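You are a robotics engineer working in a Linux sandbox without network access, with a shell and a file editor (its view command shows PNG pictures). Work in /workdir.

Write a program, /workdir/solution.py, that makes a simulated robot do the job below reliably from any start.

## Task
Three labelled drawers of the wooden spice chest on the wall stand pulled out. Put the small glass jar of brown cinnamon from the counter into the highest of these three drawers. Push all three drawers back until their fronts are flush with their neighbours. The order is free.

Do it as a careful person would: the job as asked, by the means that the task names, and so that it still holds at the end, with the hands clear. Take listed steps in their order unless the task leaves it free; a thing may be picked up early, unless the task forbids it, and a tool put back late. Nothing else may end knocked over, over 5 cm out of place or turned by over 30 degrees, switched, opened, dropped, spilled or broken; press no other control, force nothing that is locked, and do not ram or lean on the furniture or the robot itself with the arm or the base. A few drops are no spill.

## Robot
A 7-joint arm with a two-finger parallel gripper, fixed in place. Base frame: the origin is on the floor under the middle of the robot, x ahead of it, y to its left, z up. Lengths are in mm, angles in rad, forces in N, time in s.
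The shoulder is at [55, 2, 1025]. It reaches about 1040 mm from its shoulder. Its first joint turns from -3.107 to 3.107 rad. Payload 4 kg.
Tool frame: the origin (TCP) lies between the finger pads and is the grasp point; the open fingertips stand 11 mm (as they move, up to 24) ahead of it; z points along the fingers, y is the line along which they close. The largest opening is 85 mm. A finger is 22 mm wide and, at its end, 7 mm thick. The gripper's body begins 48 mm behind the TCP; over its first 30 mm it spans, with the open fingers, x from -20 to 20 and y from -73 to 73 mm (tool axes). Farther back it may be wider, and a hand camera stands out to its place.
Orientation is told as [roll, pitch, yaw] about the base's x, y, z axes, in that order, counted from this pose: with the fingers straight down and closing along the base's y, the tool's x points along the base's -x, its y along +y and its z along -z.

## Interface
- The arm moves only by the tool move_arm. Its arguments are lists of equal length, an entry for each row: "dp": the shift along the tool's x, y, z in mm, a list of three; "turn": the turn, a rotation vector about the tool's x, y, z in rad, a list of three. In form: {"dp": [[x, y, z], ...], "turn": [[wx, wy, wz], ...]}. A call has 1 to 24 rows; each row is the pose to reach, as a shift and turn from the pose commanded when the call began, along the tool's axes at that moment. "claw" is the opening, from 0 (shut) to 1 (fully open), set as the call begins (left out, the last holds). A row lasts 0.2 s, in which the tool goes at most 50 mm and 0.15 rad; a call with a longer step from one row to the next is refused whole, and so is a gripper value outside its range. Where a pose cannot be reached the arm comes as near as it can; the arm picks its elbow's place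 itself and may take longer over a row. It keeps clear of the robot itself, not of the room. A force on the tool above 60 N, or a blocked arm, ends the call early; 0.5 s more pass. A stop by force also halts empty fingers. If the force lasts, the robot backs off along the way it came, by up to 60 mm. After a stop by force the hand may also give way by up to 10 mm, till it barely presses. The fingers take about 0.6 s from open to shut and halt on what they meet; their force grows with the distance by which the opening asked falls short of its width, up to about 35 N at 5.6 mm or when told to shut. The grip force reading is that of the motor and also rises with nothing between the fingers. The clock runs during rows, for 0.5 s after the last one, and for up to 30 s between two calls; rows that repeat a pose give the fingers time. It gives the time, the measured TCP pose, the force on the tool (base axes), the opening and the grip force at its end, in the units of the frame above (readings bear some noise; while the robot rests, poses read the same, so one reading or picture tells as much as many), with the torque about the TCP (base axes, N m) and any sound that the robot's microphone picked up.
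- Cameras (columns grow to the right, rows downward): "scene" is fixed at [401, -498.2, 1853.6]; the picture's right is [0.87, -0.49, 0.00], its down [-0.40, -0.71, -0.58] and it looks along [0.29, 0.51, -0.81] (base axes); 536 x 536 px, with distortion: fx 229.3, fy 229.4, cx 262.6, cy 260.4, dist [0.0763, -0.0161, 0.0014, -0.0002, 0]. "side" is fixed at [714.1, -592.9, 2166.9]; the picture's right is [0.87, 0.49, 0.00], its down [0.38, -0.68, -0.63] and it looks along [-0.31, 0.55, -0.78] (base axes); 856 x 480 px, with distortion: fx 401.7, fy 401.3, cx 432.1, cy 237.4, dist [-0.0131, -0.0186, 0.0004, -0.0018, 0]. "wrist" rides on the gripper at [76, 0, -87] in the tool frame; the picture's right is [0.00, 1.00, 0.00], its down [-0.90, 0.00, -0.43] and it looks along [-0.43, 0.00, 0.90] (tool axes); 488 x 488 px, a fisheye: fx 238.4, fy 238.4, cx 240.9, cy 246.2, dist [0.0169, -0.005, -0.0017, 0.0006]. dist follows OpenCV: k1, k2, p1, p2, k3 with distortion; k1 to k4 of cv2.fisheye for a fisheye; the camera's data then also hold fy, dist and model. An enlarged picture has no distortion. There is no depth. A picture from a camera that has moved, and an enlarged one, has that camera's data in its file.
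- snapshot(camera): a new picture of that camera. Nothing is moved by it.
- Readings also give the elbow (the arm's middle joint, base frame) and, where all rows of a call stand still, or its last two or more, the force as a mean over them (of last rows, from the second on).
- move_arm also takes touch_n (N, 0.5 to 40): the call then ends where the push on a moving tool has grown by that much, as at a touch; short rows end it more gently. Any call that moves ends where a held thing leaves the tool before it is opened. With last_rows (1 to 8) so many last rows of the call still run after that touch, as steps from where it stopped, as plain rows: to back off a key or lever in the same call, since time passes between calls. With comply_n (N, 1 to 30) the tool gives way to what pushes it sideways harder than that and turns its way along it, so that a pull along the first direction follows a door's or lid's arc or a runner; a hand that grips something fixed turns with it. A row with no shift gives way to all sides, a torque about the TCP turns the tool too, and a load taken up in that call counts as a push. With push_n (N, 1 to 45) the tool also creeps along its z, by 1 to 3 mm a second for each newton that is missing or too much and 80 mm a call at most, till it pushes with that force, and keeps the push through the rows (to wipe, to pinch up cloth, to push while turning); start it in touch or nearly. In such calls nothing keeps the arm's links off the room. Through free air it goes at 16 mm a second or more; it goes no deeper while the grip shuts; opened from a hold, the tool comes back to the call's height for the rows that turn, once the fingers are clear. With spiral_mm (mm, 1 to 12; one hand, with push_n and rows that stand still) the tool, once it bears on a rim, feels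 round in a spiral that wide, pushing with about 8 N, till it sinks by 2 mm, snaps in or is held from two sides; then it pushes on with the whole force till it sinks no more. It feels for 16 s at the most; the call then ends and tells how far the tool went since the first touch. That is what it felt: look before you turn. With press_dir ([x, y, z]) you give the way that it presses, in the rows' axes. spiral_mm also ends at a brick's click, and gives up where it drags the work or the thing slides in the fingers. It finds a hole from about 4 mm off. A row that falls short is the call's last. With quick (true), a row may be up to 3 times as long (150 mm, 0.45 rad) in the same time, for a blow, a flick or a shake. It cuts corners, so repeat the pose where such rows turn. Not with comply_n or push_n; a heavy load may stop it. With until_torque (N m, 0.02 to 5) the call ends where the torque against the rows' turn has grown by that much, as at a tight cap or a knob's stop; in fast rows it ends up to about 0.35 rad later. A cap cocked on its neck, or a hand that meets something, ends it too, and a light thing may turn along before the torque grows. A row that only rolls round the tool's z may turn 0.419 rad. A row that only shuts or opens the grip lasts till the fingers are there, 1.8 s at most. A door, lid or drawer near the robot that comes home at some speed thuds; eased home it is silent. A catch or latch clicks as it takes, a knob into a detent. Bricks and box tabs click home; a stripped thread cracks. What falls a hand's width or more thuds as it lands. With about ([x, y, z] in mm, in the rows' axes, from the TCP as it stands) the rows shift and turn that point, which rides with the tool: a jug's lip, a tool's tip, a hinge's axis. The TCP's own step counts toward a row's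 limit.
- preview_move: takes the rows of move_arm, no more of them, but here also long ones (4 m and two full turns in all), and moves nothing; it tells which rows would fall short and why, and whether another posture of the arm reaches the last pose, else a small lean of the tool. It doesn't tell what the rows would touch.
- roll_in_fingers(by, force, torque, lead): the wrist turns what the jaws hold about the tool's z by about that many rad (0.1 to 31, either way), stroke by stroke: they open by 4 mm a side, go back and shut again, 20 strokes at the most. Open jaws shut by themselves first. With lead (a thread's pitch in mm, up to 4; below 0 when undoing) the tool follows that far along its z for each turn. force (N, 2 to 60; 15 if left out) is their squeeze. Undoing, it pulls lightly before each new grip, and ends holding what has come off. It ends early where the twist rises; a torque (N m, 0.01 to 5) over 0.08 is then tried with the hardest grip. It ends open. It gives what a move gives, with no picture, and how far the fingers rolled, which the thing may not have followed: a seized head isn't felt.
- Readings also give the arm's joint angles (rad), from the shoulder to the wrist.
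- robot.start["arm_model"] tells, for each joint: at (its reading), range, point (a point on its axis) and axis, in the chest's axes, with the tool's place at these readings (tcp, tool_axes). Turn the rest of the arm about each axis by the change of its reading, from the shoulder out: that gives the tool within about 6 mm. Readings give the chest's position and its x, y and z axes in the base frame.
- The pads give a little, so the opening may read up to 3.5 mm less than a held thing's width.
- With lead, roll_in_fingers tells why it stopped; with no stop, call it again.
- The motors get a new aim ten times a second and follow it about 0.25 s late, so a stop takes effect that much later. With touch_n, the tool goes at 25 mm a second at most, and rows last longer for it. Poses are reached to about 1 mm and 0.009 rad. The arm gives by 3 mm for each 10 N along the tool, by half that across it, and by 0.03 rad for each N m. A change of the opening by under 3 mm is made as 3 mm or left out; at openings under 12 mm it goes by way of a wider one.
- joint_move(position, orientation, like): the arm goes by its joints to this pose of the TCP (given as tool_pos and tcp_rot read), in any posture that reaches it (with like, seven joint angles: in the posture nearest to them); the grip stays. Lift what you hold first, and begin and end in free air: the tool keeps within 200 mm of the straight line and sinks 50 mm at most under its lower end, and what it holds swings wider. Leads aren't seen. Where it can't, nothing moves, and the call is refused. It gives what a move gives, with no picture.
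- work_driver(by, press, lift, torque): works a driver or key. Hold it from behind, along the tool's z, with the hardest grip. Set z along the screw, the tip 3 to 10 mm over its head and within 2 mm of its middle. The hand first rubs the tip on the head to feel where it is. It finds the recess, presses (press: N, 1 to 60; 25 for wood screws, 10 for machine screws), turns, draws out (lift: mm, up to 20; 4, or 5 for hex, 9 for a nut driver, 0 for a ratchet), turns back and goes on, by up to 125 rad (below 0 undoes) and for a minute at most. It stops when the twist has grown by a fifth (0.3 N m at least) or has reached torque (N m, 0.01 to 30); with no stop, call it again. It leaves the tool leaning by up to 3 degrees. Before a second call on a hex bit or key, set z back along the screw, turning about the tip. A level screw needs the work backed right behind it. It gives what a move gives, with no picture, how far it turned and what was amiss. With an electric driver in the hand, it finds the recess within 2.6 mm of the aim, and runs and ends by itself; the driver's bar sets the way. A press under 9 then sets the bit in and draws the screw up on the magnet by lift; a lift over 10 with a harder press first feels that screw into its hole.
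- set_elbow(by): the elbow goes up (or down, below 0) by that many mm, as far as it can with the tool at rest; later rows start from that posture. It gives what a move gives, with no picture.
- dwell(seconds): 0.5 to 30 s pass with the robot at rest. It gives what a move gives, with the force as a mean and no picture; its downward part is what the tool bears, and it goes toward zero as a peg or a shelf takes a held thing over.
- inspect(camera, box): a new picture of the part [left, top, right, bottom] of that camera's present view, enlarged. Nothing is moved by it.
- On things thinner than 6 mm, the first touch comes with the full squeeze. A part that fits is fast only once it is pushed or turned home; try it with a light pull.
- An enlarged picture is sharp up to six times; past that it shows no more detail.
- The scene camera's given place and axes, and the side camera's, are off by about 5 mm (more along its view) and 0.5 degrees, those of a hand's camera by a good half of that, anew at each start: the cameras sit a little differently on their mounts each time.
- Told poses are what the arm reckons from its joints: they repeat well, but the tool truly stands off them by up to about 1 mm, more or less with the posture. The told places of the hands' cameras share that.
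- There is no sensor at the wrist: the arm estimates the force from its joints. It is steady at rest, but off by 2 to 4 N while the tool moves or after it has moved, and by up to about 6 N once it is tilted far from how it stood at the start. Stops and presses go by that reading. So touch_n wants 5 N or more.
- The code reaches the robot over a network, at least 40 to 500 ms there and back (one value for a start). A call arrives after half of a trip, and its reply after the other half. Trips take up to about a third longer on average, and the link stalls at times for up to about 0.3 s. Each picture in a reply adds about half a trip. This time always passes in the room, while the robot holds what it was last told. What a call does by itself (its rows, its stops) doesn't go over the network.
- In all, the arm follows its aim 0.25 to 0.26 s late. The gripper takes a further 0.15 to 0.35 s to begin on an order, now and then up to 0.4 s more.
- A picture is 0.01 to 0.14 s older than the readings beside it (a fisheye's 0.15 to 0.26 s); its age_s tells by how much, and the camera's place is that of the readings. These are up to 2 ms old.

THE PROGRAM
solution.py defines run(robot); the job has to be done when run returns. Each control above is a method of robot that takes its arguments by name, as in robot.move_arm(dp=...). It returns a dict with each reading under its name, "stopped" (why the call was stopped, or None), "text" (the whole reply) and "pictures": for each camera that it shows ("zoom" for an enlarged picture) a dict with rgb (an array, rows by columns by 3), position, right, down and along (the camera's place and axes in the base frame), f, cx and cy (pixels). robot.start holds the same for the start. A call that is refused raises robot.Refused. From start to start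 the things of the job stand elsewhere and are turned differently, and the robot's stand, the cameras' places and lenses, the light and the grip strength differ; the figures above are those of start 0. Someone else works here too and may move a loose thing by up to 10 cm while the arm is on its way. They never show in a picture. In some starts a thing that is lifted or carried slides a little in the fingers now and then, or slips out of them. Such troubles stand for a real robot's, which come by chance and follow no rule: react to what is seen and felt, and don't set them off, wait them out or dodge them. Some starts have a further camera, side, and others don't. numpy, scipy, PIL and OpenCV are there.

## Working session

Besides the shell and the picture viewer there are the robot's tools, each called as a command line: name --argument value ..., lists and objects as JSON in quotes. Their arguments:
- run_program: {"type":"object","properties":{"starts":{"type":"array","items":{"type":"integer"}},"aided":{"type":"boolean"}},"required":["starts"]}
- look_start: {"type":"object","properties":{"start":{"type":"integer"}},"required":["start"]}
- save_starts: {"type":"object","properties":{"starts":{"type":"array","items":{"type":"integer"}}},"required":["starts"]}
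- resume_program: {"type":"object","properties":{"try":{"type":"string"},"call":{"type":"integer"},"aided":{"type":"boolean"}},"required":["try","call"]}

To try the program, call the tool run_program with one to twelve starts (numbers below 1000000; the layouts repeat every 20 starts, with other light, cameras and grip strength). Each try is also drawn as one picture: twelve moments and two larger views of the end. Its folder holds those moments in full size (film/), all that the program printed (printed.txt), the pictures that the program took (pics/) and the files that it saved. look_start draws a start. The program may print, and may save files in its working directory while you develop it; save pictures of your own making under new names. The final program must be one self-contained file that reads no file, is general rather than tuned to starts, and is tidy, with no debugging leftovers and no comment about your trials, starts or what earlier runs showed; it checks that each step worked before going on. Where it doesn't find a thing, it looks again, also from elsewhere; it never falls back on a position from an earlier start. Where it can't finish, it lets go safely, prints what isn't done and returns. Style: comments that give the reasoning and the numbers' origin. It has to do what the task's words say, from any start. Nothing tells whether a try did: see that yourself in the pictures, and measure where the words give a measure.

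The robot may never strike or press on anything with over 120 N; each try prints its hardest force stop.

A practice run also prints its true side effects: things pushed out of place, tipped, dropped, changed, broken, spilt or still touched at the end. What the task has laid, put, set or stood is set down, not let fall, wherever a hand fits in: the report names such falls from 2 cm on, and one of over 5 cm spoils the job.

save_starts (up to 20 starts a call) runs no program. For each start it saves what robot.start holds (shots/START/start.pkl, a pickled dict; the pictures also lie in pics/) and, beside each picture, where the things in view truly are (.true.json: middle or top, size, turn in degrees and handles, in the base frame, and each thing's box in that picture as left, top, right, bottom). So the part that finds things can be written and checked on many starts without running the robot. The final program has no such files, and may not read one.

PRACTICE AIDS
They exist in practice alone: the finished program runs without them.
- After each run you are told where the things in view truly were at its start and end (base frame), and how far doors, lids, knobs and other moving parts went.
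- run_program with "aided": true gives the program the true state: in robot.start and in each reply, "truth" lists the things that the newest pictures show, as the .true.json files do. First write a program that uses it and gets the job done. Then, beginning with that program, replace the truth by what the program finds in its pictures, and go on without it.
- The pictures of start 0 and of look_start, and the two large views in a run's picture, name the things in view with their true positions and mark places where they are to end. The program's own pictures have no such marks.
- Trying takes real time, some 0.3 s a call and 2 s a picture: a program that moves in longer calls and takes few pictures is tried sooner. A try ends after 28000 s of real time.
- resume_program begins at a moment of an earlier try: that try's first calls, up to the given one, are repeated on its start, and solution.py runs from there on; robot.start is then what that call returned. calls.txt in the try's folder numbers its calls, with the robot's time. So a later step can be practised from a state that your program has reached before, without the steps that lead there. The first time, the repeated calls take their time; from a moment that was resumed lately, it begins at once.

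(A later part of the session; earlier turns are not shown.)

run_program --starts '[200,201,202,203,204,205,206,207,208,209]'

```text
start 200: the program ran to its end; ended at 149 s after 92 calls; force stops 0; side effects: none; picture: runs/018_start200/film.png
truly, at the start (base frame, mm): cinnamon jar middle [449.0, -414.0, 909.0], turned 128.0 degrees; cinnamon drawer middle [450.0, 485.0, 1290.0], slid to 120.0 (shut 0.0, open 125.0); sugar drawer middle [690.0, 301.0, 1182.0], slid to 80.0 (shut 0.0, open 125.0); walnut drawer middle [570.0, 393.0, 1074.0], slid to 100.0 (shut 0.0, open 125.0); sugar cube middle [677.0, 319.0, 1161.0], turned -39.0 degrees; sugar cube middle [656.0, 343.0, 1161.0], turned -57.0 degrees; walnut middle [584.0, 386.0, 1062.0], turned -43.0 degrees
truly, at the end (base frame, mm): cinnamon jar middle [549.0, 585.0, 1305.0], turned -140.0 degrees; cinnamon drawer middle [534.0, 570.0, 1290.0], slid to -0.0 (shut 0.0, open 125.0); sugar drawer middle [747.0, 358.0, 1182.0], slid to -0.0 (shut 0.0, open 125.0); walnut drawer middle [641.0, 464.0, 1074.0], slid to -0.0 (shut 0.0, open 125.0); aniseed drawer middle [641.0, 464.0, 1290.0], slid to 0.0 (shut 0.0, open 125.0); mahlab drawer middle [747.0, 358.0, 1290.0], slid to 0.0 (shut 0.0, open 125.0); sage drawer middle [641.0, 464.0, 1182.0], slid to 0.0 (shut 0.0, open 125.0); sugar cube middle [713.0, 399.0, 1161.0], turned -57.0 degrees; sugar cube middle [734.0, 376.0, 1161.0], turned -39.0 degrees; soap drawer middle [853.0, 252.0, 1290.0], slid to 0.0 (shut 0.0, open 125.0); sugar cube middle [753.0, 396.0, 1161.0], turned -25.0 degrees; sugar cube middle [735.0, 418.0, 1161.0], turned -28.0 degrees
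truly, parts that move: cinnamon drawer slides from 0 (shut) to 125 (open) mm: 120 at the start, -0 to 120.1 on the way, -0 at the end; sugar drawer slides from 0 (shut) to 125 (open) mm: 80 at the start, -0 to 80 on the way, -0 at the end; walnut drawer slides from 0 (shut) to 125 (open) mm: 100 at the start, -0 to 100 on the way, -0 at the end; sage drawer slides from 0 (shut) to 125 (open) mm: 0 at the start, 0 to 0 on the way, 0 at the end; aniseed drawer slides from 0 (shut) to 125 (open) mm: 0 at the start, 0 to 0 on the way, 0 at the end; linden drawer slides from 0 (shut) to 125 (open) mm: 0 at the start, 0 to 0 on the way, 0 at the end; garlic drawer slides from 0 (shut) to 125 (open) mm: 0 at the start, 0 to 0 on the way, 0 at the end; bay leaf drawer slides from 0 (shut) to 125 (open) mm: 0 at the start, 0 to 0 on the way, 0 at the end
The jar stands in the highest drawer, and the three drawers are flush.

start 201: the program ran to its end; ended at 155 s after 91 calls; force stops 0; side effects: none; picture: runs/018_start201/film.png
truly, at the start (base frame, mm): cinnamon jar middle [-14.0, -518.0, 909.0], turned -110.0 degrees; cinnamon drawer middle [411.0, 175.0, 1290.0], slid to 120.0 (shut 0.0, open 125.0); sugar drawer middle [451.0, -125.0, 1182.0], slid to 80.0 (shut 0.0, open 125.0); walnut drawer middle [431.0, 25.0, 1074.0], slid to 100.0 (shut 0.0, open 125.0); sugar cube middle [454.0, -103.0, 1161.0], turned -84.0 degrees; sugar cube middle [456.0, -72.0, 1161.0], turned -102.0 degrees; bay leaf drawer middle [531.0, -125.0, 1074.0], slid to 0.0 (shut 0.0, open 125.0); walnut middle [436.0, 10.0, 1062.0], turned -88.0 degrees; tea drawer middle [531.0, -275.0, 1182.0], slid to -0.0 (shut 0.0, open 125.0); clove drawer middle [531.0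, -275.0, 1074.0], slid to 0.0 (shut 0.0, open 125.0); mahlab drawer middle [531.0, -125.0, 1290.0], slid to 0.0 (shut 0.0, open 125.0); walnut middle [437.0, 66.0, 1062.0], turned -103.0 degrees; soap drawer middle [531.0, -275.0, 1290.0], slid to 0.0 (shut 0.0, open 125.0); sage drawer middle [531.0, 25.0, 1182.0], slid to 0.0 (shut 0.0, open 125.0); aniseed drawer middle [531.0, 25.0, 1290.0], slid to 0.0 (shut 0.0, open 125.0); linden drawer middle [531.0, 175.0, 1182.0], slid to 0.0 (shut 0.0, open 125.0)
truly, at the end (base frame, mm): cinnamon jar middle [553.0, 173.0, 1305.0], turned -42.0 degrees; cinnamon drawer middle [531.0, 175.0, 1290.0], slid to -0.0 (shut 0.0, open 125.0); sugar drawer middle [531.0, -125.0, 1182.0], slid to -0.0 (shut 0.0, open 125.0); walnut drawer middle [531.0, 25.0, 1074.0], slid to -0.0 (shut 0.0, open 125.0); aniseed drawer middle [531.0, 25.0, 1290.0], slid to 0.0 (shut 0.0, open 125.0); mahlab drawer middle [531.0, -125.0, 1290.0], slid to 0.0 (shut 0.0, open 125.0); sage drawer middle [531.0, 25.0, 1182.0], slid to 0.0 (shut 0.0, open 125.0); sugar cube middle [536.0, -72.0, 1161.0], turned -102.0 degrees; sugar cube middle [534.0, -103.0, 1161.0], turned -84.0 degrees; bay leaf drawer middle [531.0, -125.0, 1074.0], slid to 0.0 (shut 0.0, open 125.0); soap drawer middle [531.0, -275.0, 1290.0], slid to 0.0 (shut 0.0, open 125.0); walnut middle [536.0, 10.0, 1062.0], turned -88.0 degrees; linden drawer middle [531.0, 175.0, 1182.0], slid to 0.0 (shut 0.0, open 125.0); tea drawer middle [531.0, -275.0, 1182.0], slid to -0.0 (shut 0.0, open 125.0); walnut middle [537.0, 66.0, 1062.0], turned -103.0 degrees
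truly, parts that move: cinnamon drawer slides from 0 (shut) to 125 (open) mm: 120 at the start, -0 to 120 on the way, -0 at the end; sugar drawer slides from 0 (shut) to 125 (open) mm: 80 at the start, -0 to 80 on the way, -0 at the end; walnut drawer slides from 0 (shut) to 125 (open) mm: 100 at the start, -0 to 100 on the way, -0 at the end; bay leaf drawer slides from 0 (shut) to 125 (open) mm: 0 at the start, 0 to 0 on the way, 0 at the end; tea drawer slides from 0 (shut) to 125 (open) mm: -0 at the start, -0 to -0 on the way, -0 at the end; clove drawer slides from 0 (shut) to 125 (open) mm: 0 at the start, 0 to 0 on the way, 0 at the end; mahlab drawer slides from 0 (shut) to 125 (open) mm: 0 at the start, 0 to 0 on the way, 0 at the end; soap drawer slides from 0 (shut) to 125 (open) mm: 0 at the start, 0 to 0 on the way, 0 at the end
The jar stands in the highest drawer, and the three drawers are flush.

start 202: the program ran to its end; ended at 204 s after 104 calls; force stops 0; side effects: none; picture: runs/018_start202/film.png
truly, at the start (base frame, mm): cinnamon jar middle [483.0, -357.0, 909.0], turned 166.0 degrees; cinnamon drawer middle [308.0, 626.0, 1290.0], slid to 120.0 (shut 0.0, open 125.0); sugar drawer middle [549.0, 443.0, 1182.0], slid to 80.0 (shut 0.0, open 125.0); walnut drawer middle [428.0, 534.0, 1074.0], slid to 100.0 (shut 0.0, open 125.0); flour bowl middle [670.0, -175.0, 894.0], turned 135.0 degrees; chestnut middle [396.0, -339.0, 877.0], turned 135.0 degrees; dough mixer hook middle [870.0, 35.0, 970.0], turned to 0.0 degrees (shut 0.0, open 360.0); dough mixer head middle [923.0, -18.0, 1101.0], turned to -0.0 degrees (shut 0.0, open 55.0); mixer bowl middle [873.0, 32.0, 936.0], turned 135.0 degrees
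truly, at the end (base frame, mm): cinnamon jar middle [406.0, 724.0, 1305.0], turned -102.0 degrees; cinnamon drawer middle [393.0, 711.0, 1290.0], slid to -0.0 (shut 0.0, open 125.0); sugar drawer middle [605.0, 499.0, 1182.0], slid to -0.0 (shut 0.0, open 125.0); walnut drawer middle [499.0, 605.0, 1074.0], slid to -0.0 (shut 0.0, open 125.0); aniseed drawer middle [499.0, 605.0, 1290.0], slid to 0.0 (shut 0.0, open 125.0); mahlab drawer middle [605.0, 499.0, 1290.0], slid to 0.0 (shut 0.0, open 125.0); sage drawer middle [499.0, 605.0, 1182.0], slid to 0.0 (shut 0.0, open 125.0); bay leaf drawer middle [605.0, 499.0, 1074.0], slid to 0.0 (shut 0.0, open 125.0)
truly, parts that move: cinnamon drawer slides from 0 (shut) to 125 (open) mm: 120 at the start, -0 to 120 on the way, -0 at the end; sugar drawer slides from 0 (shut) to 125 (open) mm: 80 at the start, -0 to 80 on the way, -0 at the end; walnut drawer slides from 0 (shut) to 125 (open) mm: 100 at the start, -0 to 100 on the way, -0 at the end; dough mixer hook turns from 0 (shut) to 360 (open) degrees: 0 at the start, 0 to 0 on the way, 0 at the end; dough mixer head turns from 0 (shut) to 55 (open) degrees: -0 at the start, -0 to -0 on the way, -0 at the end; linden drawer slides from 0 (shut) to 125 (open) mm: 0 at the start, 0 to 0 on the way, 0 at the end; sage drawer slides from 0 (shut) to 125 (open) mm: 0 at the start, 0 to 0 on the way, 0 at the end; garlic drawer slides from 0 (shut) to 125 (open) mm: 0 at the start, 0 to 0 on the way, 0 at the end
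The jar stands in the highest drawer, and the three drawers are flush.

start 203: the program ran to its end; ended at 181 s after 88 calls; force stops 0; side effects: none; picture: runs/018_start203/film.png
truly, at the start (base frame, mm): cinnamon jar middle [21.0, -613.0, 909.0], turned -66.0 degrees; cinnamon drawer middle [461.0, 125.0, 1290.0], slid to 120.0 (shut 0.0, open 125.0); sugar drawer middle [501.0, -175.0, 1182.0], slid to 80.0 (shut 0.0, open 125.0); walnut drawer middle [481.0, -25.0, 1074.0], slid to 100.0 (shut 0.0, open 125.0); sugar cube middle [504.0, -153.0, 1161.0], turned -84.0 degrees; sugar cube middle [533.0, -152.0, 1161.0], turned -70.0 degrees; tea drawer middle [581.0, -325.0, 1182.0], slid to -0.0 (shut 0.0, open 125.0); clove drawer middle [581.0, -325.0, 1074.0], slid to 0.0 (shut 0.0, open 125.0); sugar cube middle [506.0, -122.0, 1161.0], turned -102.0 degrees; sugar cube middle [536.0, -124.0, 1161.0], turned -73.0 degrees; bay leaf drawer middle [581.0, -175.0, 1074.0], slid to 0.0 (shut 0.0, open 125.0); soap drawer middle [581.0, -325.0, 1290.0], slid to 0.0 (shut 0.0, open 125.0); mahlab drawer middle [581.0, -175.0, 1290.0], slid to 0.0 (shut 0.0, open 125.0); walnut middle [486.0, -40.0, 1062.0], turned -88.0 degrees; walnut middle [538.0, -39.0, 1062.0], turned -107.0 degrees; walnut middle [487.0, 16.0, 1062.0], turned -103.0 degrees
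truly, at the end (base frame, mm): cinnamon jar middle [600.0, 124.0, 1305.0], turned 36.0 degrees; cinnamon drawer middle [581.0, 125.0, 1290.0], slid to -0.0 (shut 0.0, open 125.0); sugar drawer middle [581.0, -175.0, 1182.0], slid to -0.0 (shut 0.0, open 125.0); walnut drawer middle [581.0, -25.0, 1074.0], slid to -0.0 (shut 0.0, open 125.0); mahlab drawer middle [581.0, -175.0, 1290.0], slid to 0.0 (shut 0.0, open 125.0); aniseed drawer middle [581.0, -25.0, 1290.0], slid to 0.0 (shut 0.0, open 125.0); sage drawer middle [581.0, -25.0, 1182.0], slid to 0.0 (shut 0.0, open 125.0); sugar cube middle [586.0, -122.0, 1161.0], turned -102.0 degrees; sugar cube middle [584.0, -153.0, 1161.0], turned -84.0 degrees; soap drawer middle [581.0, -325.0, 1290.0], slid to 0.0 (shut 0.0, open 125.0); sugar cube middle [613.0, -152.0, 1161.0], turned -70.0 degrees; sugar cube middle [616.0, -124.0, 1161.0], turned -73.0 degrees
truly, parts that move: cinnamon drawer slides from 0 (shut) to 125 (open) mm: 120 at the start, -0 to 120 on the way, -0 at the end; sugar drawer slides from 0 (shut) to 125 (open) mm: 80 at the start, -0 to 80 on the way, -0 at the end; walnut drawer slides from 0 (shut) to 125 (open) mm: 100 at the start, -0 to 100 on the way, -0 at the end; tea drawer slides from 0 (shut) to 125 (open) mm: -0 at the start, -0 to -0 on the way, -0 at the end; clove drawer slides from 0 (shut) to 125 (open) mm: 0 at the start, 0 to 0 on the way, 0 at the end; bay leaf drawer slides from 0 (shut) to 125 (open) mm: 0 at the start, 0 to 0 on the way, 0 at the end; soap drawer slides from 0 (shut) to 125 (open) mm: 0 at the start, 0 to 0 on the way, 0 at the end; mahlab drawer slides from 0 (shut) to 125 (open) mm: 0 at the start, 0 to 0 on the way, 0 at the end
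The jar stands in the highest drawer, and the three drawers are flush.

start 204: the program ran to its end; ended at 162 s after 92 calls; force stops 0; side effects: none; picture: runs/018_start204/film.png
truly, at the start (base frame, mm): cinnamon jar middle [32.0, -710.0, 909.0], turned 51.0 degrees; cinnamon drawer middle [511.0, 175.0, 1290.0], slid to 120.0 (shut 0.0, open 125.0); sugar drawer middle [551.0, -125.0, 1182.0], slid to 80.0 (shut 0.0, open 125.0); walnut drawer middle [531.0, 25.0, 1074.0], slid to 100.0 (shut 0.0, open 125.0); walnut middle [536.0, 10.0, 1062.0], turned -88.0 degrees; sugar cube middle [554.0, -103.0, 1161.0], turned -84.0 degrees; walnut middle [537.0, 66.0, 1062.0], turned -103.0 degrees; sugar cube middle [583.0, -102.0, 1161.0], turned -70.0 degrees; walnut middle [588.0, 11.0, 1062.0], turned -107.0 degrees; walnut middle [587.0, 62.0, 1062.0], turned -99.0 degrees; sage drawer middle [631.0, 25.0, 1182.0], slid to 0.0 (shut 0.0, open 125.0); bay leaf drawer middle [631.0, -125.0, 1074.0], slid to 0.0 (shut 0.0, open 125.0); aniseed drawer middle [631.0, 25.0, 1290.0], slid to 0.0 (shut 0.0, open 125.0); mahlab drawer middle [631.0, -125.0, 1290.0], slid to 0.0 (shut 0.0, open 125.0); linden drawer middle [631.0, 175.0, 1182.0], slid to 0.0 (shut 0.0, open 125.0); garlic drawer middle [631.0, 175.0, 1074.0], slid to 0.0 (shut 0.0, open 125.0)
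truly, at the end (base frame, mm): cinnamon jar middle [653.0, 177.0, 1305.0], turned 150.0 degrees; cinnamon drawer middle [631.0, 175.0, 1290.0], slid to -0.0 (shut 0.0, open 125.0); sugar drawer middle [631.0, -125.0, 1182.0], slid to -0.0 (shut 0.0, open 125.0); walnut drawer middle [631.0, 25.0, 1074.0], slid to -0.0 (shut 0.0, open 125.0); aniseed drawer middle [631.0, 25.0, 1290.0], slid to 0.0 (shut 0.0, open 125.0); mahlab drawer middle [631.0, -125.0, 1290.0], slid to 0.0 (shut 0.0, open 125.0); sage drawer middle [631.0, 25.0, 1182.0], slid to 0.0 (shut 0.0, open 125.0); sugar cube middle [634.0, -103.0, 1161.0], turned -84.0 degrees; soap drawer middle [631.0, -275.0, 1290.0], slid to 0.0 (shut 0.0, open 125.0); sugar cube middle [663.0, -102.0, 1161.0], turned -70.0 degrees
truly, parts that move: cinnamon drawer slides from 0 (shut) to 125 (open) mm: 120 at the start, -0 to 120 on the way, -0 at the end; sugar drawer slides from 0 (shut) to 125 (open) mm: 80 at the start, -0 to 80 on the way, -0 at the end; walnut drawer slides from 0 (shut) to 125 (open) mm: 100 at the start, -0 to 100 on the way, -0 at the end; sage drawer slides from 0 (shut) to 125 (open) mm: 0 at the start, 0 to 0 on the way, 0 at the end; bay leaf drawer slides from 0 (shut) to 125 (open) mm: 0 at the start, 0 to 0 on the way, 0 at the end; aniseed drawer slides from 0 (shut) to 125 (open) mm: 0 at the start, 0 to 0 on the way, 0 at the end; mahlab drawer slides from 0 (shut) to 125 (open) mm: 0 at the start, 0 to 0 on the way, 0 at the end; linden drawer slides from 0 (shut) to 125 (open) mm: 0 at the start, 0 to 0 on the way, 0 at the end
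The jar stands in the highest drawer, and the three drawers are flush.

start 205: the program ran to its end; ended at 155 s after 92 calls; force stops 0; side effects: none; picture: runs/018_start205/film.png
truly, at the start (base frame, mm): cinnamon jar middle [203.0, -529.0, 909.0], turned 167.0 degrees; cinnamon drawer middle [461.0, 125.0, 1290.0], slid to 120.0 (shut 0.0, open 125.0); sugar drawer middle [501.0, -175.0, 1182.0], slid to 80.0 (shut 0.0, open 125.0); walnut drawer middle [481.0, -25.0, 1074.0], slid to 100.0 (shut 0.0, open 125.0); sugar cube middle [506.0, -122.0, 1161.0], turned -102.0 degrees; tea drawer middle [581.0, -325.0, 1182.0], slid to -0.0 (shut 0.0, open 125.0); clove drawer middle [581.0, -325.0, 1074.0], slid to 0.0 (shut 0.0, open 125.0); bay leaf drawer middle [581.0, -175.0, 1074.0], slid to 0.0 (shut 0.0, open 125.0); soap drawer middle [581.0, -325.0, 1290.0], slid to 0.0 (shut 0.0, open 125.0); walnut middle [486.0, -40.0, 1062.0], turned -88.0 degrees; mahlab drawer middle [581.0, -175.0, 1290.0], slid to 0.0 (shut 0.0, open 125.0); walnut middle [487.0, 16.0, 1062.0], turned -103.0 degrees; sage drawer middle [581.0, -25.0, 1182.0], slid to 0.0 (shut 0.0, open 125.0); walnut middle [537.0, 12.0, 1062.0], turned -99.0 degrees; aniseed drawer middle [581.0, -25.0, 1290.0], slid to 0.0 (shut 0.0, open 125.0); linden drawer middle [581.0, 125.0, 1182.0], slid to 0.0 (shut 0.0, open 125.0)
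truly, at the end (base frame, mm): cinnamon jar middle [601.0, 125.0, 1305.0], turned -139.0 degrees; cinnamon drawer middle [581.0, 125.0, 1290.0], slid to -0.0 (shut 0.0, open 125.0); sugar drawer middle [581.0, -175.0, 1182.0], slid to -0.0 (shut 0.0, open 125.0); walnut drawer middle [581.0, -25.0, 1074.0], slid to -0.0 (shut 0.0, open 125.0); mahlab drawer middle [581.0, -175.0, 1290.0], slid to 0.0 (shut 0.0, open 125.0); aniseed drawer middle [581.0, -25.0, 1290.0], slid to 0.0 (shut 0.0, open 125.0); sage drawer middle [581.0, -25.0, 1182.0], slid to 0.0 (shut 0.0, open 125.0); sugar cube middle [586.0, -122.0, 1161.0], turned -102.0 degrees; soap drawer middle [581.0, -325.0, 1290.0], slid to 0.0 (shut 0.0, open 125.0)
truly, parts that move: cinnamon drawer slides from 0 (shut) to 125 (open) mm: 120 at the start, -0 to 120 on the way, -0 at the end; sugar drawer slides from 0 (shut) to 125 (open) mm: 80 at the start, -0 to 80 on the way, -0 at the end; walnut drawer slides from 0 (shut) to 125 (open) mm: 100 at the start, -0 to 100 on the way, -0 at the end; tea drawer slides from 0 (shut) to 125 (open) mm: -0 at the start, -0 to -0 on the way, -0 at the end; clove drawer slides from 0 (shut) to 125 (open) mm: 0 at the start, 0 to 0 on the way, 0 at the end; bay leaf drawer slides from 0 (shut) to 125 (open) mm: 0 at the start, 0 to 0 on the way, 0 at the end; soap drawer slides from 0 (shut) to 125 (open) mm: 0 at the start, 0 to 0 on the way, 0 at the end; mahlab drawer slides from 0 (shut) to 125 (open) mm: 0 at the start, 0 to 0 on the way, 0 at the end
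The jar stands in the highest drawer, and the three drawers are flush.

start 206: the program ran to its end; ended at 189 s after 91 calls; force stops 0; side effects: none; picture: runs/018_start206/film.png
truly, at the start (base frame, mm): cinnamon jar middle [617.0, -436.0, 909.0], turned -56.0 degrees; cinnamon drawer middle [450.0, 485.0, 1290.0], slid to 120.0 (shut 0.0, open 125.0); sugar drawer middle [690.0, 301.0, 1182.0], slid to 80.0 (shut 0.0, open 125.0); walnut drawer middle [570.0, 393.0, 1074.0], slid to 100.0 (shut 0.0, open 125.0); sugar cube middle [677.0, 319.0, 1161.0], turned -39.0 degrees
truly, at the end (base frame, mm): cinnamon jar middle [548.0, 585.0, 1305.0], turned 26.0 degrees; cinnamon drawer middle [534.0, 570.0, 1290.0], slid to -0.0 (shut 0.0, open 125.0); sugar drawer middle [747.0, 358.0, 1182.0], slid to -0.0 (shut 0.0, open 125.0); walnut drawer middle [641.0, 464.0, 1074.0], slid to -0.0 (shut 0.0, open 125.0); aniseed drawer middle [641.0, 464.0, 1290.0], slid to 0.0 (shut 0.0, open 125.0); mahlab drawer middle [747.0, 358.0, 1290.0], slid to 0.0 (shut 0.0, open 125.0); sage drawer middle [641.0, 464.0, 1182.0], slid to 0.0 (shut 0.0, open 125.0); sugar cube middle [713.0, 399.0, 1161.0], turned -57.0 degrees; sugar cube middle [734.0, 376.0, 1161.0], turned -39.0 degrees; soap drawer middle [853.0, 252.0, 1290.0], slid to 0.0 (shut 0.0, open 125.0); sugar cube middle [753.0, 396.0, 1161.0], turned -25.0 degrees; sugar cube middle [735.0, 418.0, 1161.0], turned -28.0 degrees
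truly, parts that move: cinnamon drawer slides from 0 (shut) to 125 (open) mm: 120 at the start, -0 to 120 on the way, -0 at the end; sugar drawer slides from 0 (shut) to 125 (open) mm: 80 at the start, -0 to 80 on the way, -0 at the end; walnut drawer slides from 0 (shut) to 125 (open) mm: 100 at the start, -0 to 100 on the way, -0 at the end; sage drawer slides from 0 (shut) to 125 (open) mm: 0 at the start, 0 to 0 on the way, 0 at the end; aniseed drawer slides from 0 (shut) to 125 (open) mm: 0 at the start, 0 to 0 on the way, 0 at the end; linden drawer slides from 0 (shut) to 125 (open) mm: 0 at the start, 0 to 0 on the way, 0 at the end; garlic drawer slides from 0 (shut) to 125 (open) mm: 0 at the start, 0 to 0 on the way, 0 at the end; mahlab drawer slides from 0 (shut) to 125 (open) mm: 0 at the start, 0 to 0 on the way, 0 at the end
The jar stands in the highest drawer, and the three drawers are flush.

start 207: the program ran to its end; ended at 186 s after 102 calls; force stops 0; side effects: none; picture: runs/018_start207/film.png
truly, at the start (base frame, mm): cinnamon jar middle [704.0, -104.0, 909.0], turned 139.0 degrees; cinnamon drawer middle [450.0, 556.0, 1290.0], slid to 120.0 (shut 0.0, open 125.0); sugar drawer middle [690.0, 372.0, 1182.0], slid to 80.0 (shut 0.0, open 125.0); walnut drawer middle [570.0, 464.0, 1074.0], slid to 100.0 (shut 0.0, open 125.0)
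truly, at the end (base frame, mm): cinnamon jar middle [551.0, 655.0, 1305.0], turned -170.0 degrees; cinnamon drawer middle [534.0, 641.0, 1290.0], slid to -0.0 (shut 0.0, open 125.0); sugar drawer middle [747.0, 428.0, 1182.0], slid to -0.0 (shut 0.0, open 125.0); walnut drawer middle [641.0, 534.0, 1074.0], slid to -0.0 (shut 0.0, open 125.0); mahlab drawer middle [747.0, 428.0, 1290.0], slid to 0.0 (shut 0.0, open 125.0); aniseed drawer middle [641.0, 534.0, 1290.0], slid to 0.0 (shut 0.0, open 125.0); sage drawer middle [641.0, 534.0, 1182.0], slid to 0.0 (shut 0.0, open 125.0); sugar cube middle [713.0, 470.0, 1161.0], turned -57.0 degrees; sugar cube middle [734.0, 446.0, 1161.0], turned -39.0 degrees; bay leaf drawer middle [747.0, 428.0, 1074.0], slid to 0.0 (shut 0.0, open 125.0)
truly, parts that move: cinnamon drawer slides from 0 (shut) to 125 (open) mm: 120 at the start, -0 to 120 on the way, -0 at the end; sugar drawer slides from 0 (shut) to 125 (open) mm: 80 at the start, -0 to 80 on the way, -0 at the end; walnut drawer slides from 0 (shut) to 125 (open) mm: 100 at the start, -0 to 100 on the way, -0 at the end; mahlab drawer slides from 0 (shut) to 125 (open) mm: 0 at the start, 0 to 0 on the way, 0 at the end; sage drawer slides from 0 (shut) to 125 (open) mm: 0 at the start, 0 to 0 on the way, 0 at the end; aniseed drawer slides from 0 (shut) to 125 (open) mm: 0 at the start, 0 to 0 on the way, 0 at the end; linden drawer slides from 0 (shut) to 125 (open) mm: 0 at the start, 0 to 0 on the way, 0 at the end; soap drawer slides from 0 (shut) to 125 (open) mm: 0 at the start, 0 to 0 on the way, 0 at the end
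The jar stands in the highest drawer, and the three drawers are flush.

start 208: the program ran to its end; ended at 185 s after 89 calls; force stops 0; side effects: none; picture: runs/018_start208/film.png
truly, at the start (base frame, mm): cinnamon jar middle [-13.0, -566.0, 909.0], turned 160.0 degrees; cinnamon drawer middle [411.0, 75.0, 1290.0], slid to 120.0 (shut 0.0, open 125.0); sugar drawer middle [451.0, -225.0, 1182.0], slid to 80.0 (shut 0.0, open 125.0); walnut drawer middle [431.0, -75.0, 1074.0], slid to 100.0 (shut 0.0, open 125.0); linden drawer middle [531.0, 75.0, 1182.0], slid to 0.0 (shut 0.0, open 125.0); garlic drawer middle [531.0, 75.0, 1074.0], slid to 0.0 (shut 0.0, open 125.0); walnut middle [437.0, -34.0, 1062.0], turned -103.0 degrees; walnut middle [487.0, -38.0, 1062.0], turned -99.0 degrees; walnut middle [436.0, -90.0, 1062.0], turned -88.0 degrees; sage drawer middle [531.0, -75.0, 1182.0], slid to 0.0 (shut 0.0, open 125.0); walnut middle [488.0, -89.0, 1062.0], turned -107.0 degrees; aniseed drawer middle [531.0, -75.0, 1290.0], slid to 0.0 (shut 0.0, open 125.0); sugar cube middle [456.0, -172.0, 1161.0], turned -102.0 degrees
truly, at the end (base frame, mm): cinnamon jar middle [556.0, 76.0, 1305.0], turned -93.0 degrees; cinnamon drawer middle [531.0, 75.0, 1290.0], slid to -0.0 (shut 0.0, open 125.0); sugar drawer middle [531.0, -225.0, 1182.0], slid to -0.0 (shut 0.0, open 125.0); walnut drawer middle [531.0, -75.0, 1074.0], slid to -0.0 (shut 0.0, open 125.0); mahlab drawer middle [531.0, -225.0, 1290.0], slid to 0.0 (shut 0.0, open 125.0); aniseed drawer middle [531.0, -75.0, 1290.0], slid to 0.0 (shut 0.0, open 125.0); sage drawer middle [531.0, -75.0, 1182.0], slid to 0.0 (shut 0.0, open 125.0); sugar cube middle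 [536.0, -172.0, 1161.0], turned -102.0 degrees; sugar cube middle [534.0, -203.0, 1161.0], turned -84.0 degrees; soap drawer middle [531.0, -375.0, 1290.0], slid to 0.0 (shut 0.0, open 125.0); sugar cube middle [563.0, -202.0, 1161.0], turned -70.0 degrees; sugar cube middle [566.0, -174.0, 1161.0], turned -73.0 degrees
truly, parts that move: cinnamon drawer slides from 0 (shut) to 125 (open) mm: 120 at the start, -0 to 120 on the way, -0 at the end; sugar drawer slides from 0 (shut) to 125 (open) mm: 80 at the start, -0 to 80 on the way, -0 at the end; walnut drawer slides from 0 (shut) to 125 (open) mm: 100 at the start, -0 to 100 on the way, -0 at the end; linden drawer slides from 0 (shut) to 125 (open) mm: 0 at the start, 0 to 0 on the way, 0 at the end; garlic drawer slides from 0 (shut) to 125 (open) mm: 0 at the start, 0 to 0 on the way, 0 at the end; sage drawer slides from 0 (shut) to 125 (open) mm: 0 at the start, 0 to 0 on the way, 0 at the end; aniseed drawer slides from 0 (shut) to 125 (open) mm: 0 at the start, 0 to 0 on the way, 0 at the end; mahlab drawer slides from 0 (shut) to 125 (open) mm: 0 at the start, 0 to 0 on the way, 0 at the end
The jar stands in the highest drawer, and the three drawers are flush.

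start 209: the program ran to its end; ended at 157 s after 90 calls; force stops 0; side effects: none; picture: runs/018_start209/film.png
truly, at the start (base frame, mm): cinnamon jar middle [54.0, -680.0, 909.0], turned 162.0 degrees; cinnamon drawer middle [611.0, 175.0, 1290.0], slid to 120.0 (shut 0.0, open 125.0); sugar drawer middle [651.0, -125.0, 1182.0], slid to 80.0 (shut 0.0, open 125.0); walnut drawer middle [631.0, 25.0, 1074.0], slid to 100.0 (shut 0.0, open 125.0); walnut middle [636.0, 10.0, 1062.0], turned -88.0 degrees; sugar cube middle [654.0, -103.0, 1161.0], turned -84.0 degrees; walnut middle [688.0, 11.0, 1062.0], turned -107.0 degrees; sage drawer middle [731.0, 25.0, 1182.0], slid to 0.0 (shut 0.0, open 125.0); bay leaf drawer middle [731.0, -125.0, 1074.0], slid to 0.0 (shut 0.0, open 125.0); aniseed drawer middle [731.0, 25.0, 1290.0], slid to 0.0 (shut 0.0, open 125.0); mahlab drawer middle [731.0, -125.0, 1290.0], slid to 0.0 (shut 0.0, open 125.0); linden drawer middle [731.0, 175.0, 1182.0], slid to 0.0 (shut 0.0, open 125.0); garlic drawer middle [731.0, 175.0, 1074.0], slid to 0.0 (shut 0.0, open 125.0); tea drawer middle [731.0, -275.0, 1182.0], slid to -0.0 (shut 0.0, open 125.0); clove drawer middle [731.0, -275.0, 1074.0], slid to 0.0 (shut 0.0, open 125.0)
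truly, at the end (base frame, mm): cinnamon jar middle [754.0, 175.0, 1305.0], turned -108.0 degrees; cinnamon drawer middle [731.0, 175.0, 1290.0], slid to -0.0 (shut 0.0, open 125.0); sugar drawer middle [731.0, -125.0, 1182.0], slid to -0.0 (shut 0.0, open 125.0); walnut drawer middle [731.0, 25.0, 1074.0], slid to -0.0 (shut 0.0, open 125.0); aniseed drawer middle [731.0, 25.0, 1290.0], slid to 0.0 (shut 0.0, open 125.0); mahlab drawer middle [731.0, -125.0, 1290.0], slid to 0.0 (shut 0.0, open 125.0); sage drawer middle [731.0, 25.0, 1182.0], slid to 0.0 (shut 0.0, open 125.0); sugar cube middle [734.0, -103.0, 1161.0], turned -84.0 degrees; bay leaf drawer middle [731.0, -125.0, 1074.0], slid to 0.0 (shut 0.0, open 125.0); soap drawer middle [731.0, -275.0, 1290.0], slid to 0.0 (shut 0.0, open 125.0); walnut middle [736.0, 10.0, 1062.0], turned -88.0 degrees; linden drawer middle [731.0, 175.0, 1182.0], slid to 0.0 (shut 0.0, open 125.0); tea drawer middle [731.0, -275.0, 1182.0], slid to -0.0 (shut 0.0, open 125.0)
truly, parts that move: cinnamon drawer slides from 0 (shut) to 125 (open) mm: 120 at the start, -0 to 120 on the way, -0 at the end; sugar drawer slides from 0 (shut) to 125 (open) mm: 80 at the start, -0 to 80 on the way, -0 at the end; walnut drawer slides from 0 (shut) to 125 (open) mm: 100 at the start, -0 to 100 on the way, -0 at the end; sage drawer slides from 0 (shut) to 125 (open) mm: 0 at the start, 0 to 0 on the way, 0 at the end; bay leaf drawer slides from 0 (shut) to 125 (open) mm: 0 at the start, 0 to 0 on the way, 0 at the end; aniseed drawer slides from 0 (shut) to 125 (open) mm: 0 at the start, 0 to 0 on the way, 0 at the end; mahlab drawer slides from 0 (shut) to 125 (open) mm: 0 at the start, 0 to 0 on the way, 0 at the end; linden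 drawer slides from 0 (shut) to 125 (open) mm: 0 at the start, 0 to 0 on the way, 0 at the end
The jar stands in the highest drawer, and the three drawers are flush.
```

View /workdir/runs/018_start207/film.png

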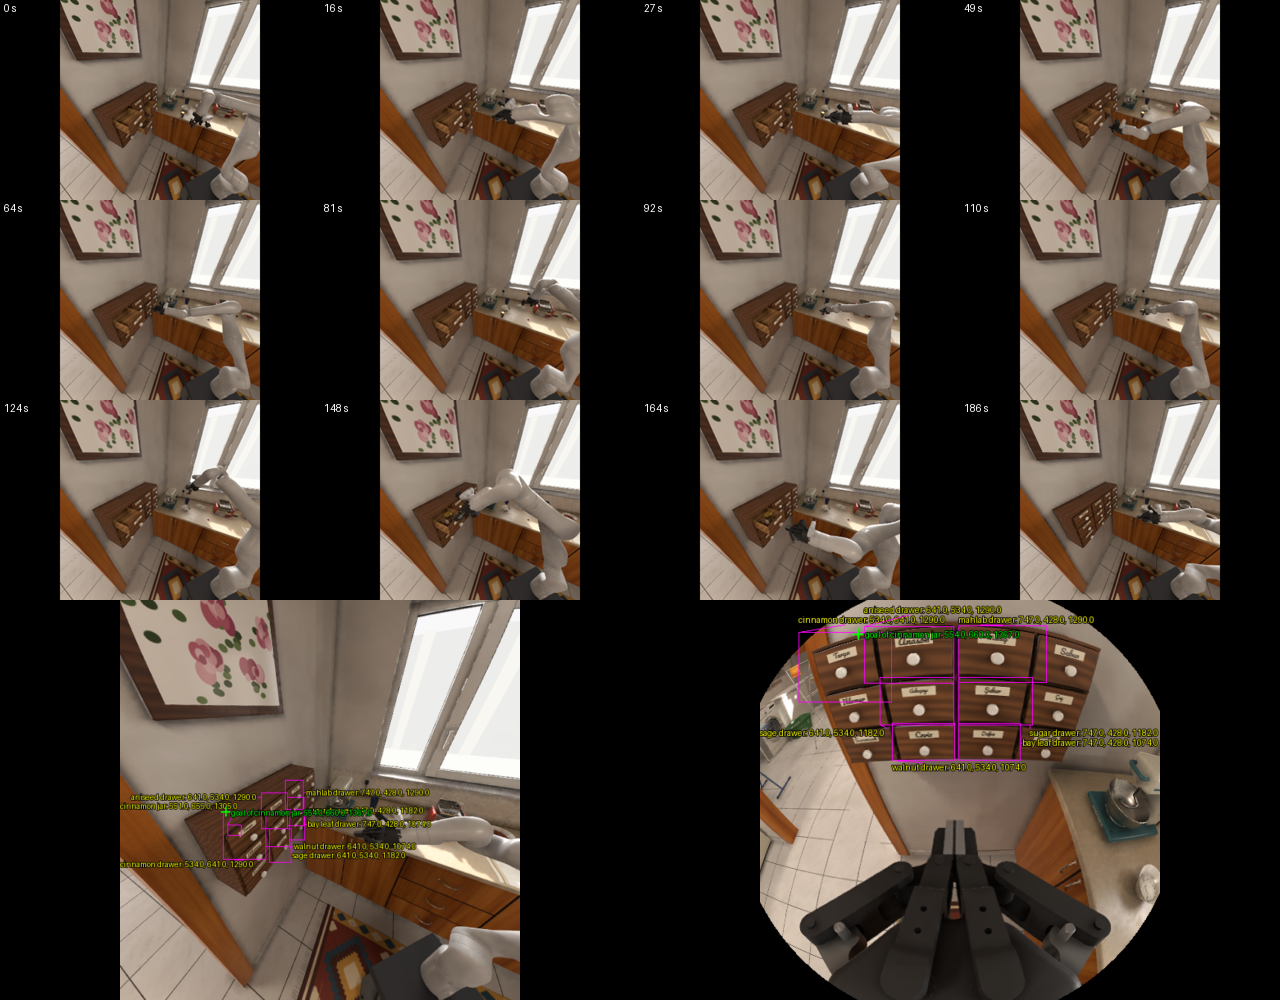

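```bash
cd /workdir && ls runs/018_start207 && cat runs/018_start207/calls.txt | cut -c1-170 | head -120
```

```text
calls.txt
film
film.png
pics
printed.txt
solution.py
1 2.1 s move_arm
2 5.0 s joint_move
3 7.8 s joint_move
4 10.6 s joint_move
5 13.6 s joint_move
6 16.2 s joint_move
7 16.4 s snapshot
8 19.7 s joint_move
9 22.3 s joint_move
10 22.5 s snapshot
11 25.4 s joint_move
12 27.4 s joint_move
13 27.6 s snapshot
14 29.2 s move_arm
15 31.4 s joint_move
16 33.6 s joint_move
17 35.8 s joint_move
18 36.1 s snapshot
19 37.6 s move_arm
20 43.1 s move_arm
21 47.9 s move_arm
22 49.3 s move_arm
23 49.5 s snapshot
24 51.2 s move_arm
25 54.2 s joint_move
26 55.5 s joint_move
27 57.1 s joint_move
28 57.4 s snapshot
29 59.1 s move_arm
30 63.8 s move_arm
31 68.1 s move_arm
32 69.6 s move_arm
33 69.9 s snapshot
34 72.4 s move_arm
35 75.3 s joint_move
36 77.9 s joint_move
37 80.6 s joint_move
38 80.8 s snapshot
39 83.2 s joint_move
40 85.2 s joint_move
41 85.5 s snapshot
42 86.6 s move_arm
43 88.4 s move_arm
44 88.6 s snapshot
45 90.0 s move_arm
46 90.2 s snapshot
47 92.2 s move_arm
48 92.5 s snapshot
49 95.0 s move_arm
50 96.0 s move_arm
51 97.4 s joint_move
52 97.7 s snapshot
53 98.8 s move_arm
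54 100.6 s move_arm
55 100.8 s snapshot
56 102.2 s move_arm
57 102.4 s snapshot
58 104.4 s move_arm
59 104.7 s snapshot
60 106.7 s move_arm
61 106.9 s snapshot
62 109.1 s move_arm
63 109.3 s snapshot
64 110.5 s move_arm
65 112.3 s move_arm
66 112.5 s snapshot
67 114.6 s move_arm
68 114.9 s snapshot
69 117.1 s move_arm
70 117.4 s snapshot
71 119.5 s move_arm
72 119.8 s snapshot
73 123.7 s joint_move
74 126.1 s joint_move
75 128.8 s joint_move
76 129.0 s snapshot
77 132.7 s move_arm
78 138.3 s move_arm
79 138.6 s snapshot
80 140.2 s move_arm
81 142.8 s move_arm
82 143.0 s snapshot
83 144.7 s move_arm
84 148.0 s move_arm
85 148.2 s snapshot
86 149.9 s move_arm
87 153.2 s joint_move
88 155.8 s joint_move
89 158.0 s joint_move
90 160.1 s joint_move
91 162.3 s joint_move
92 162.6 s snapshot
93 164.3 s move_arm
94 169.8 s move_arm
95 171.5 s move_arm
96 175.7 s move_arm
97 177.2 s move_arm
98 177.5 s snapshot
99 180.8 s joint_move
100 183.2 s joint_move
101 185.5 s joint_move
102 185.8 s snapshot
```

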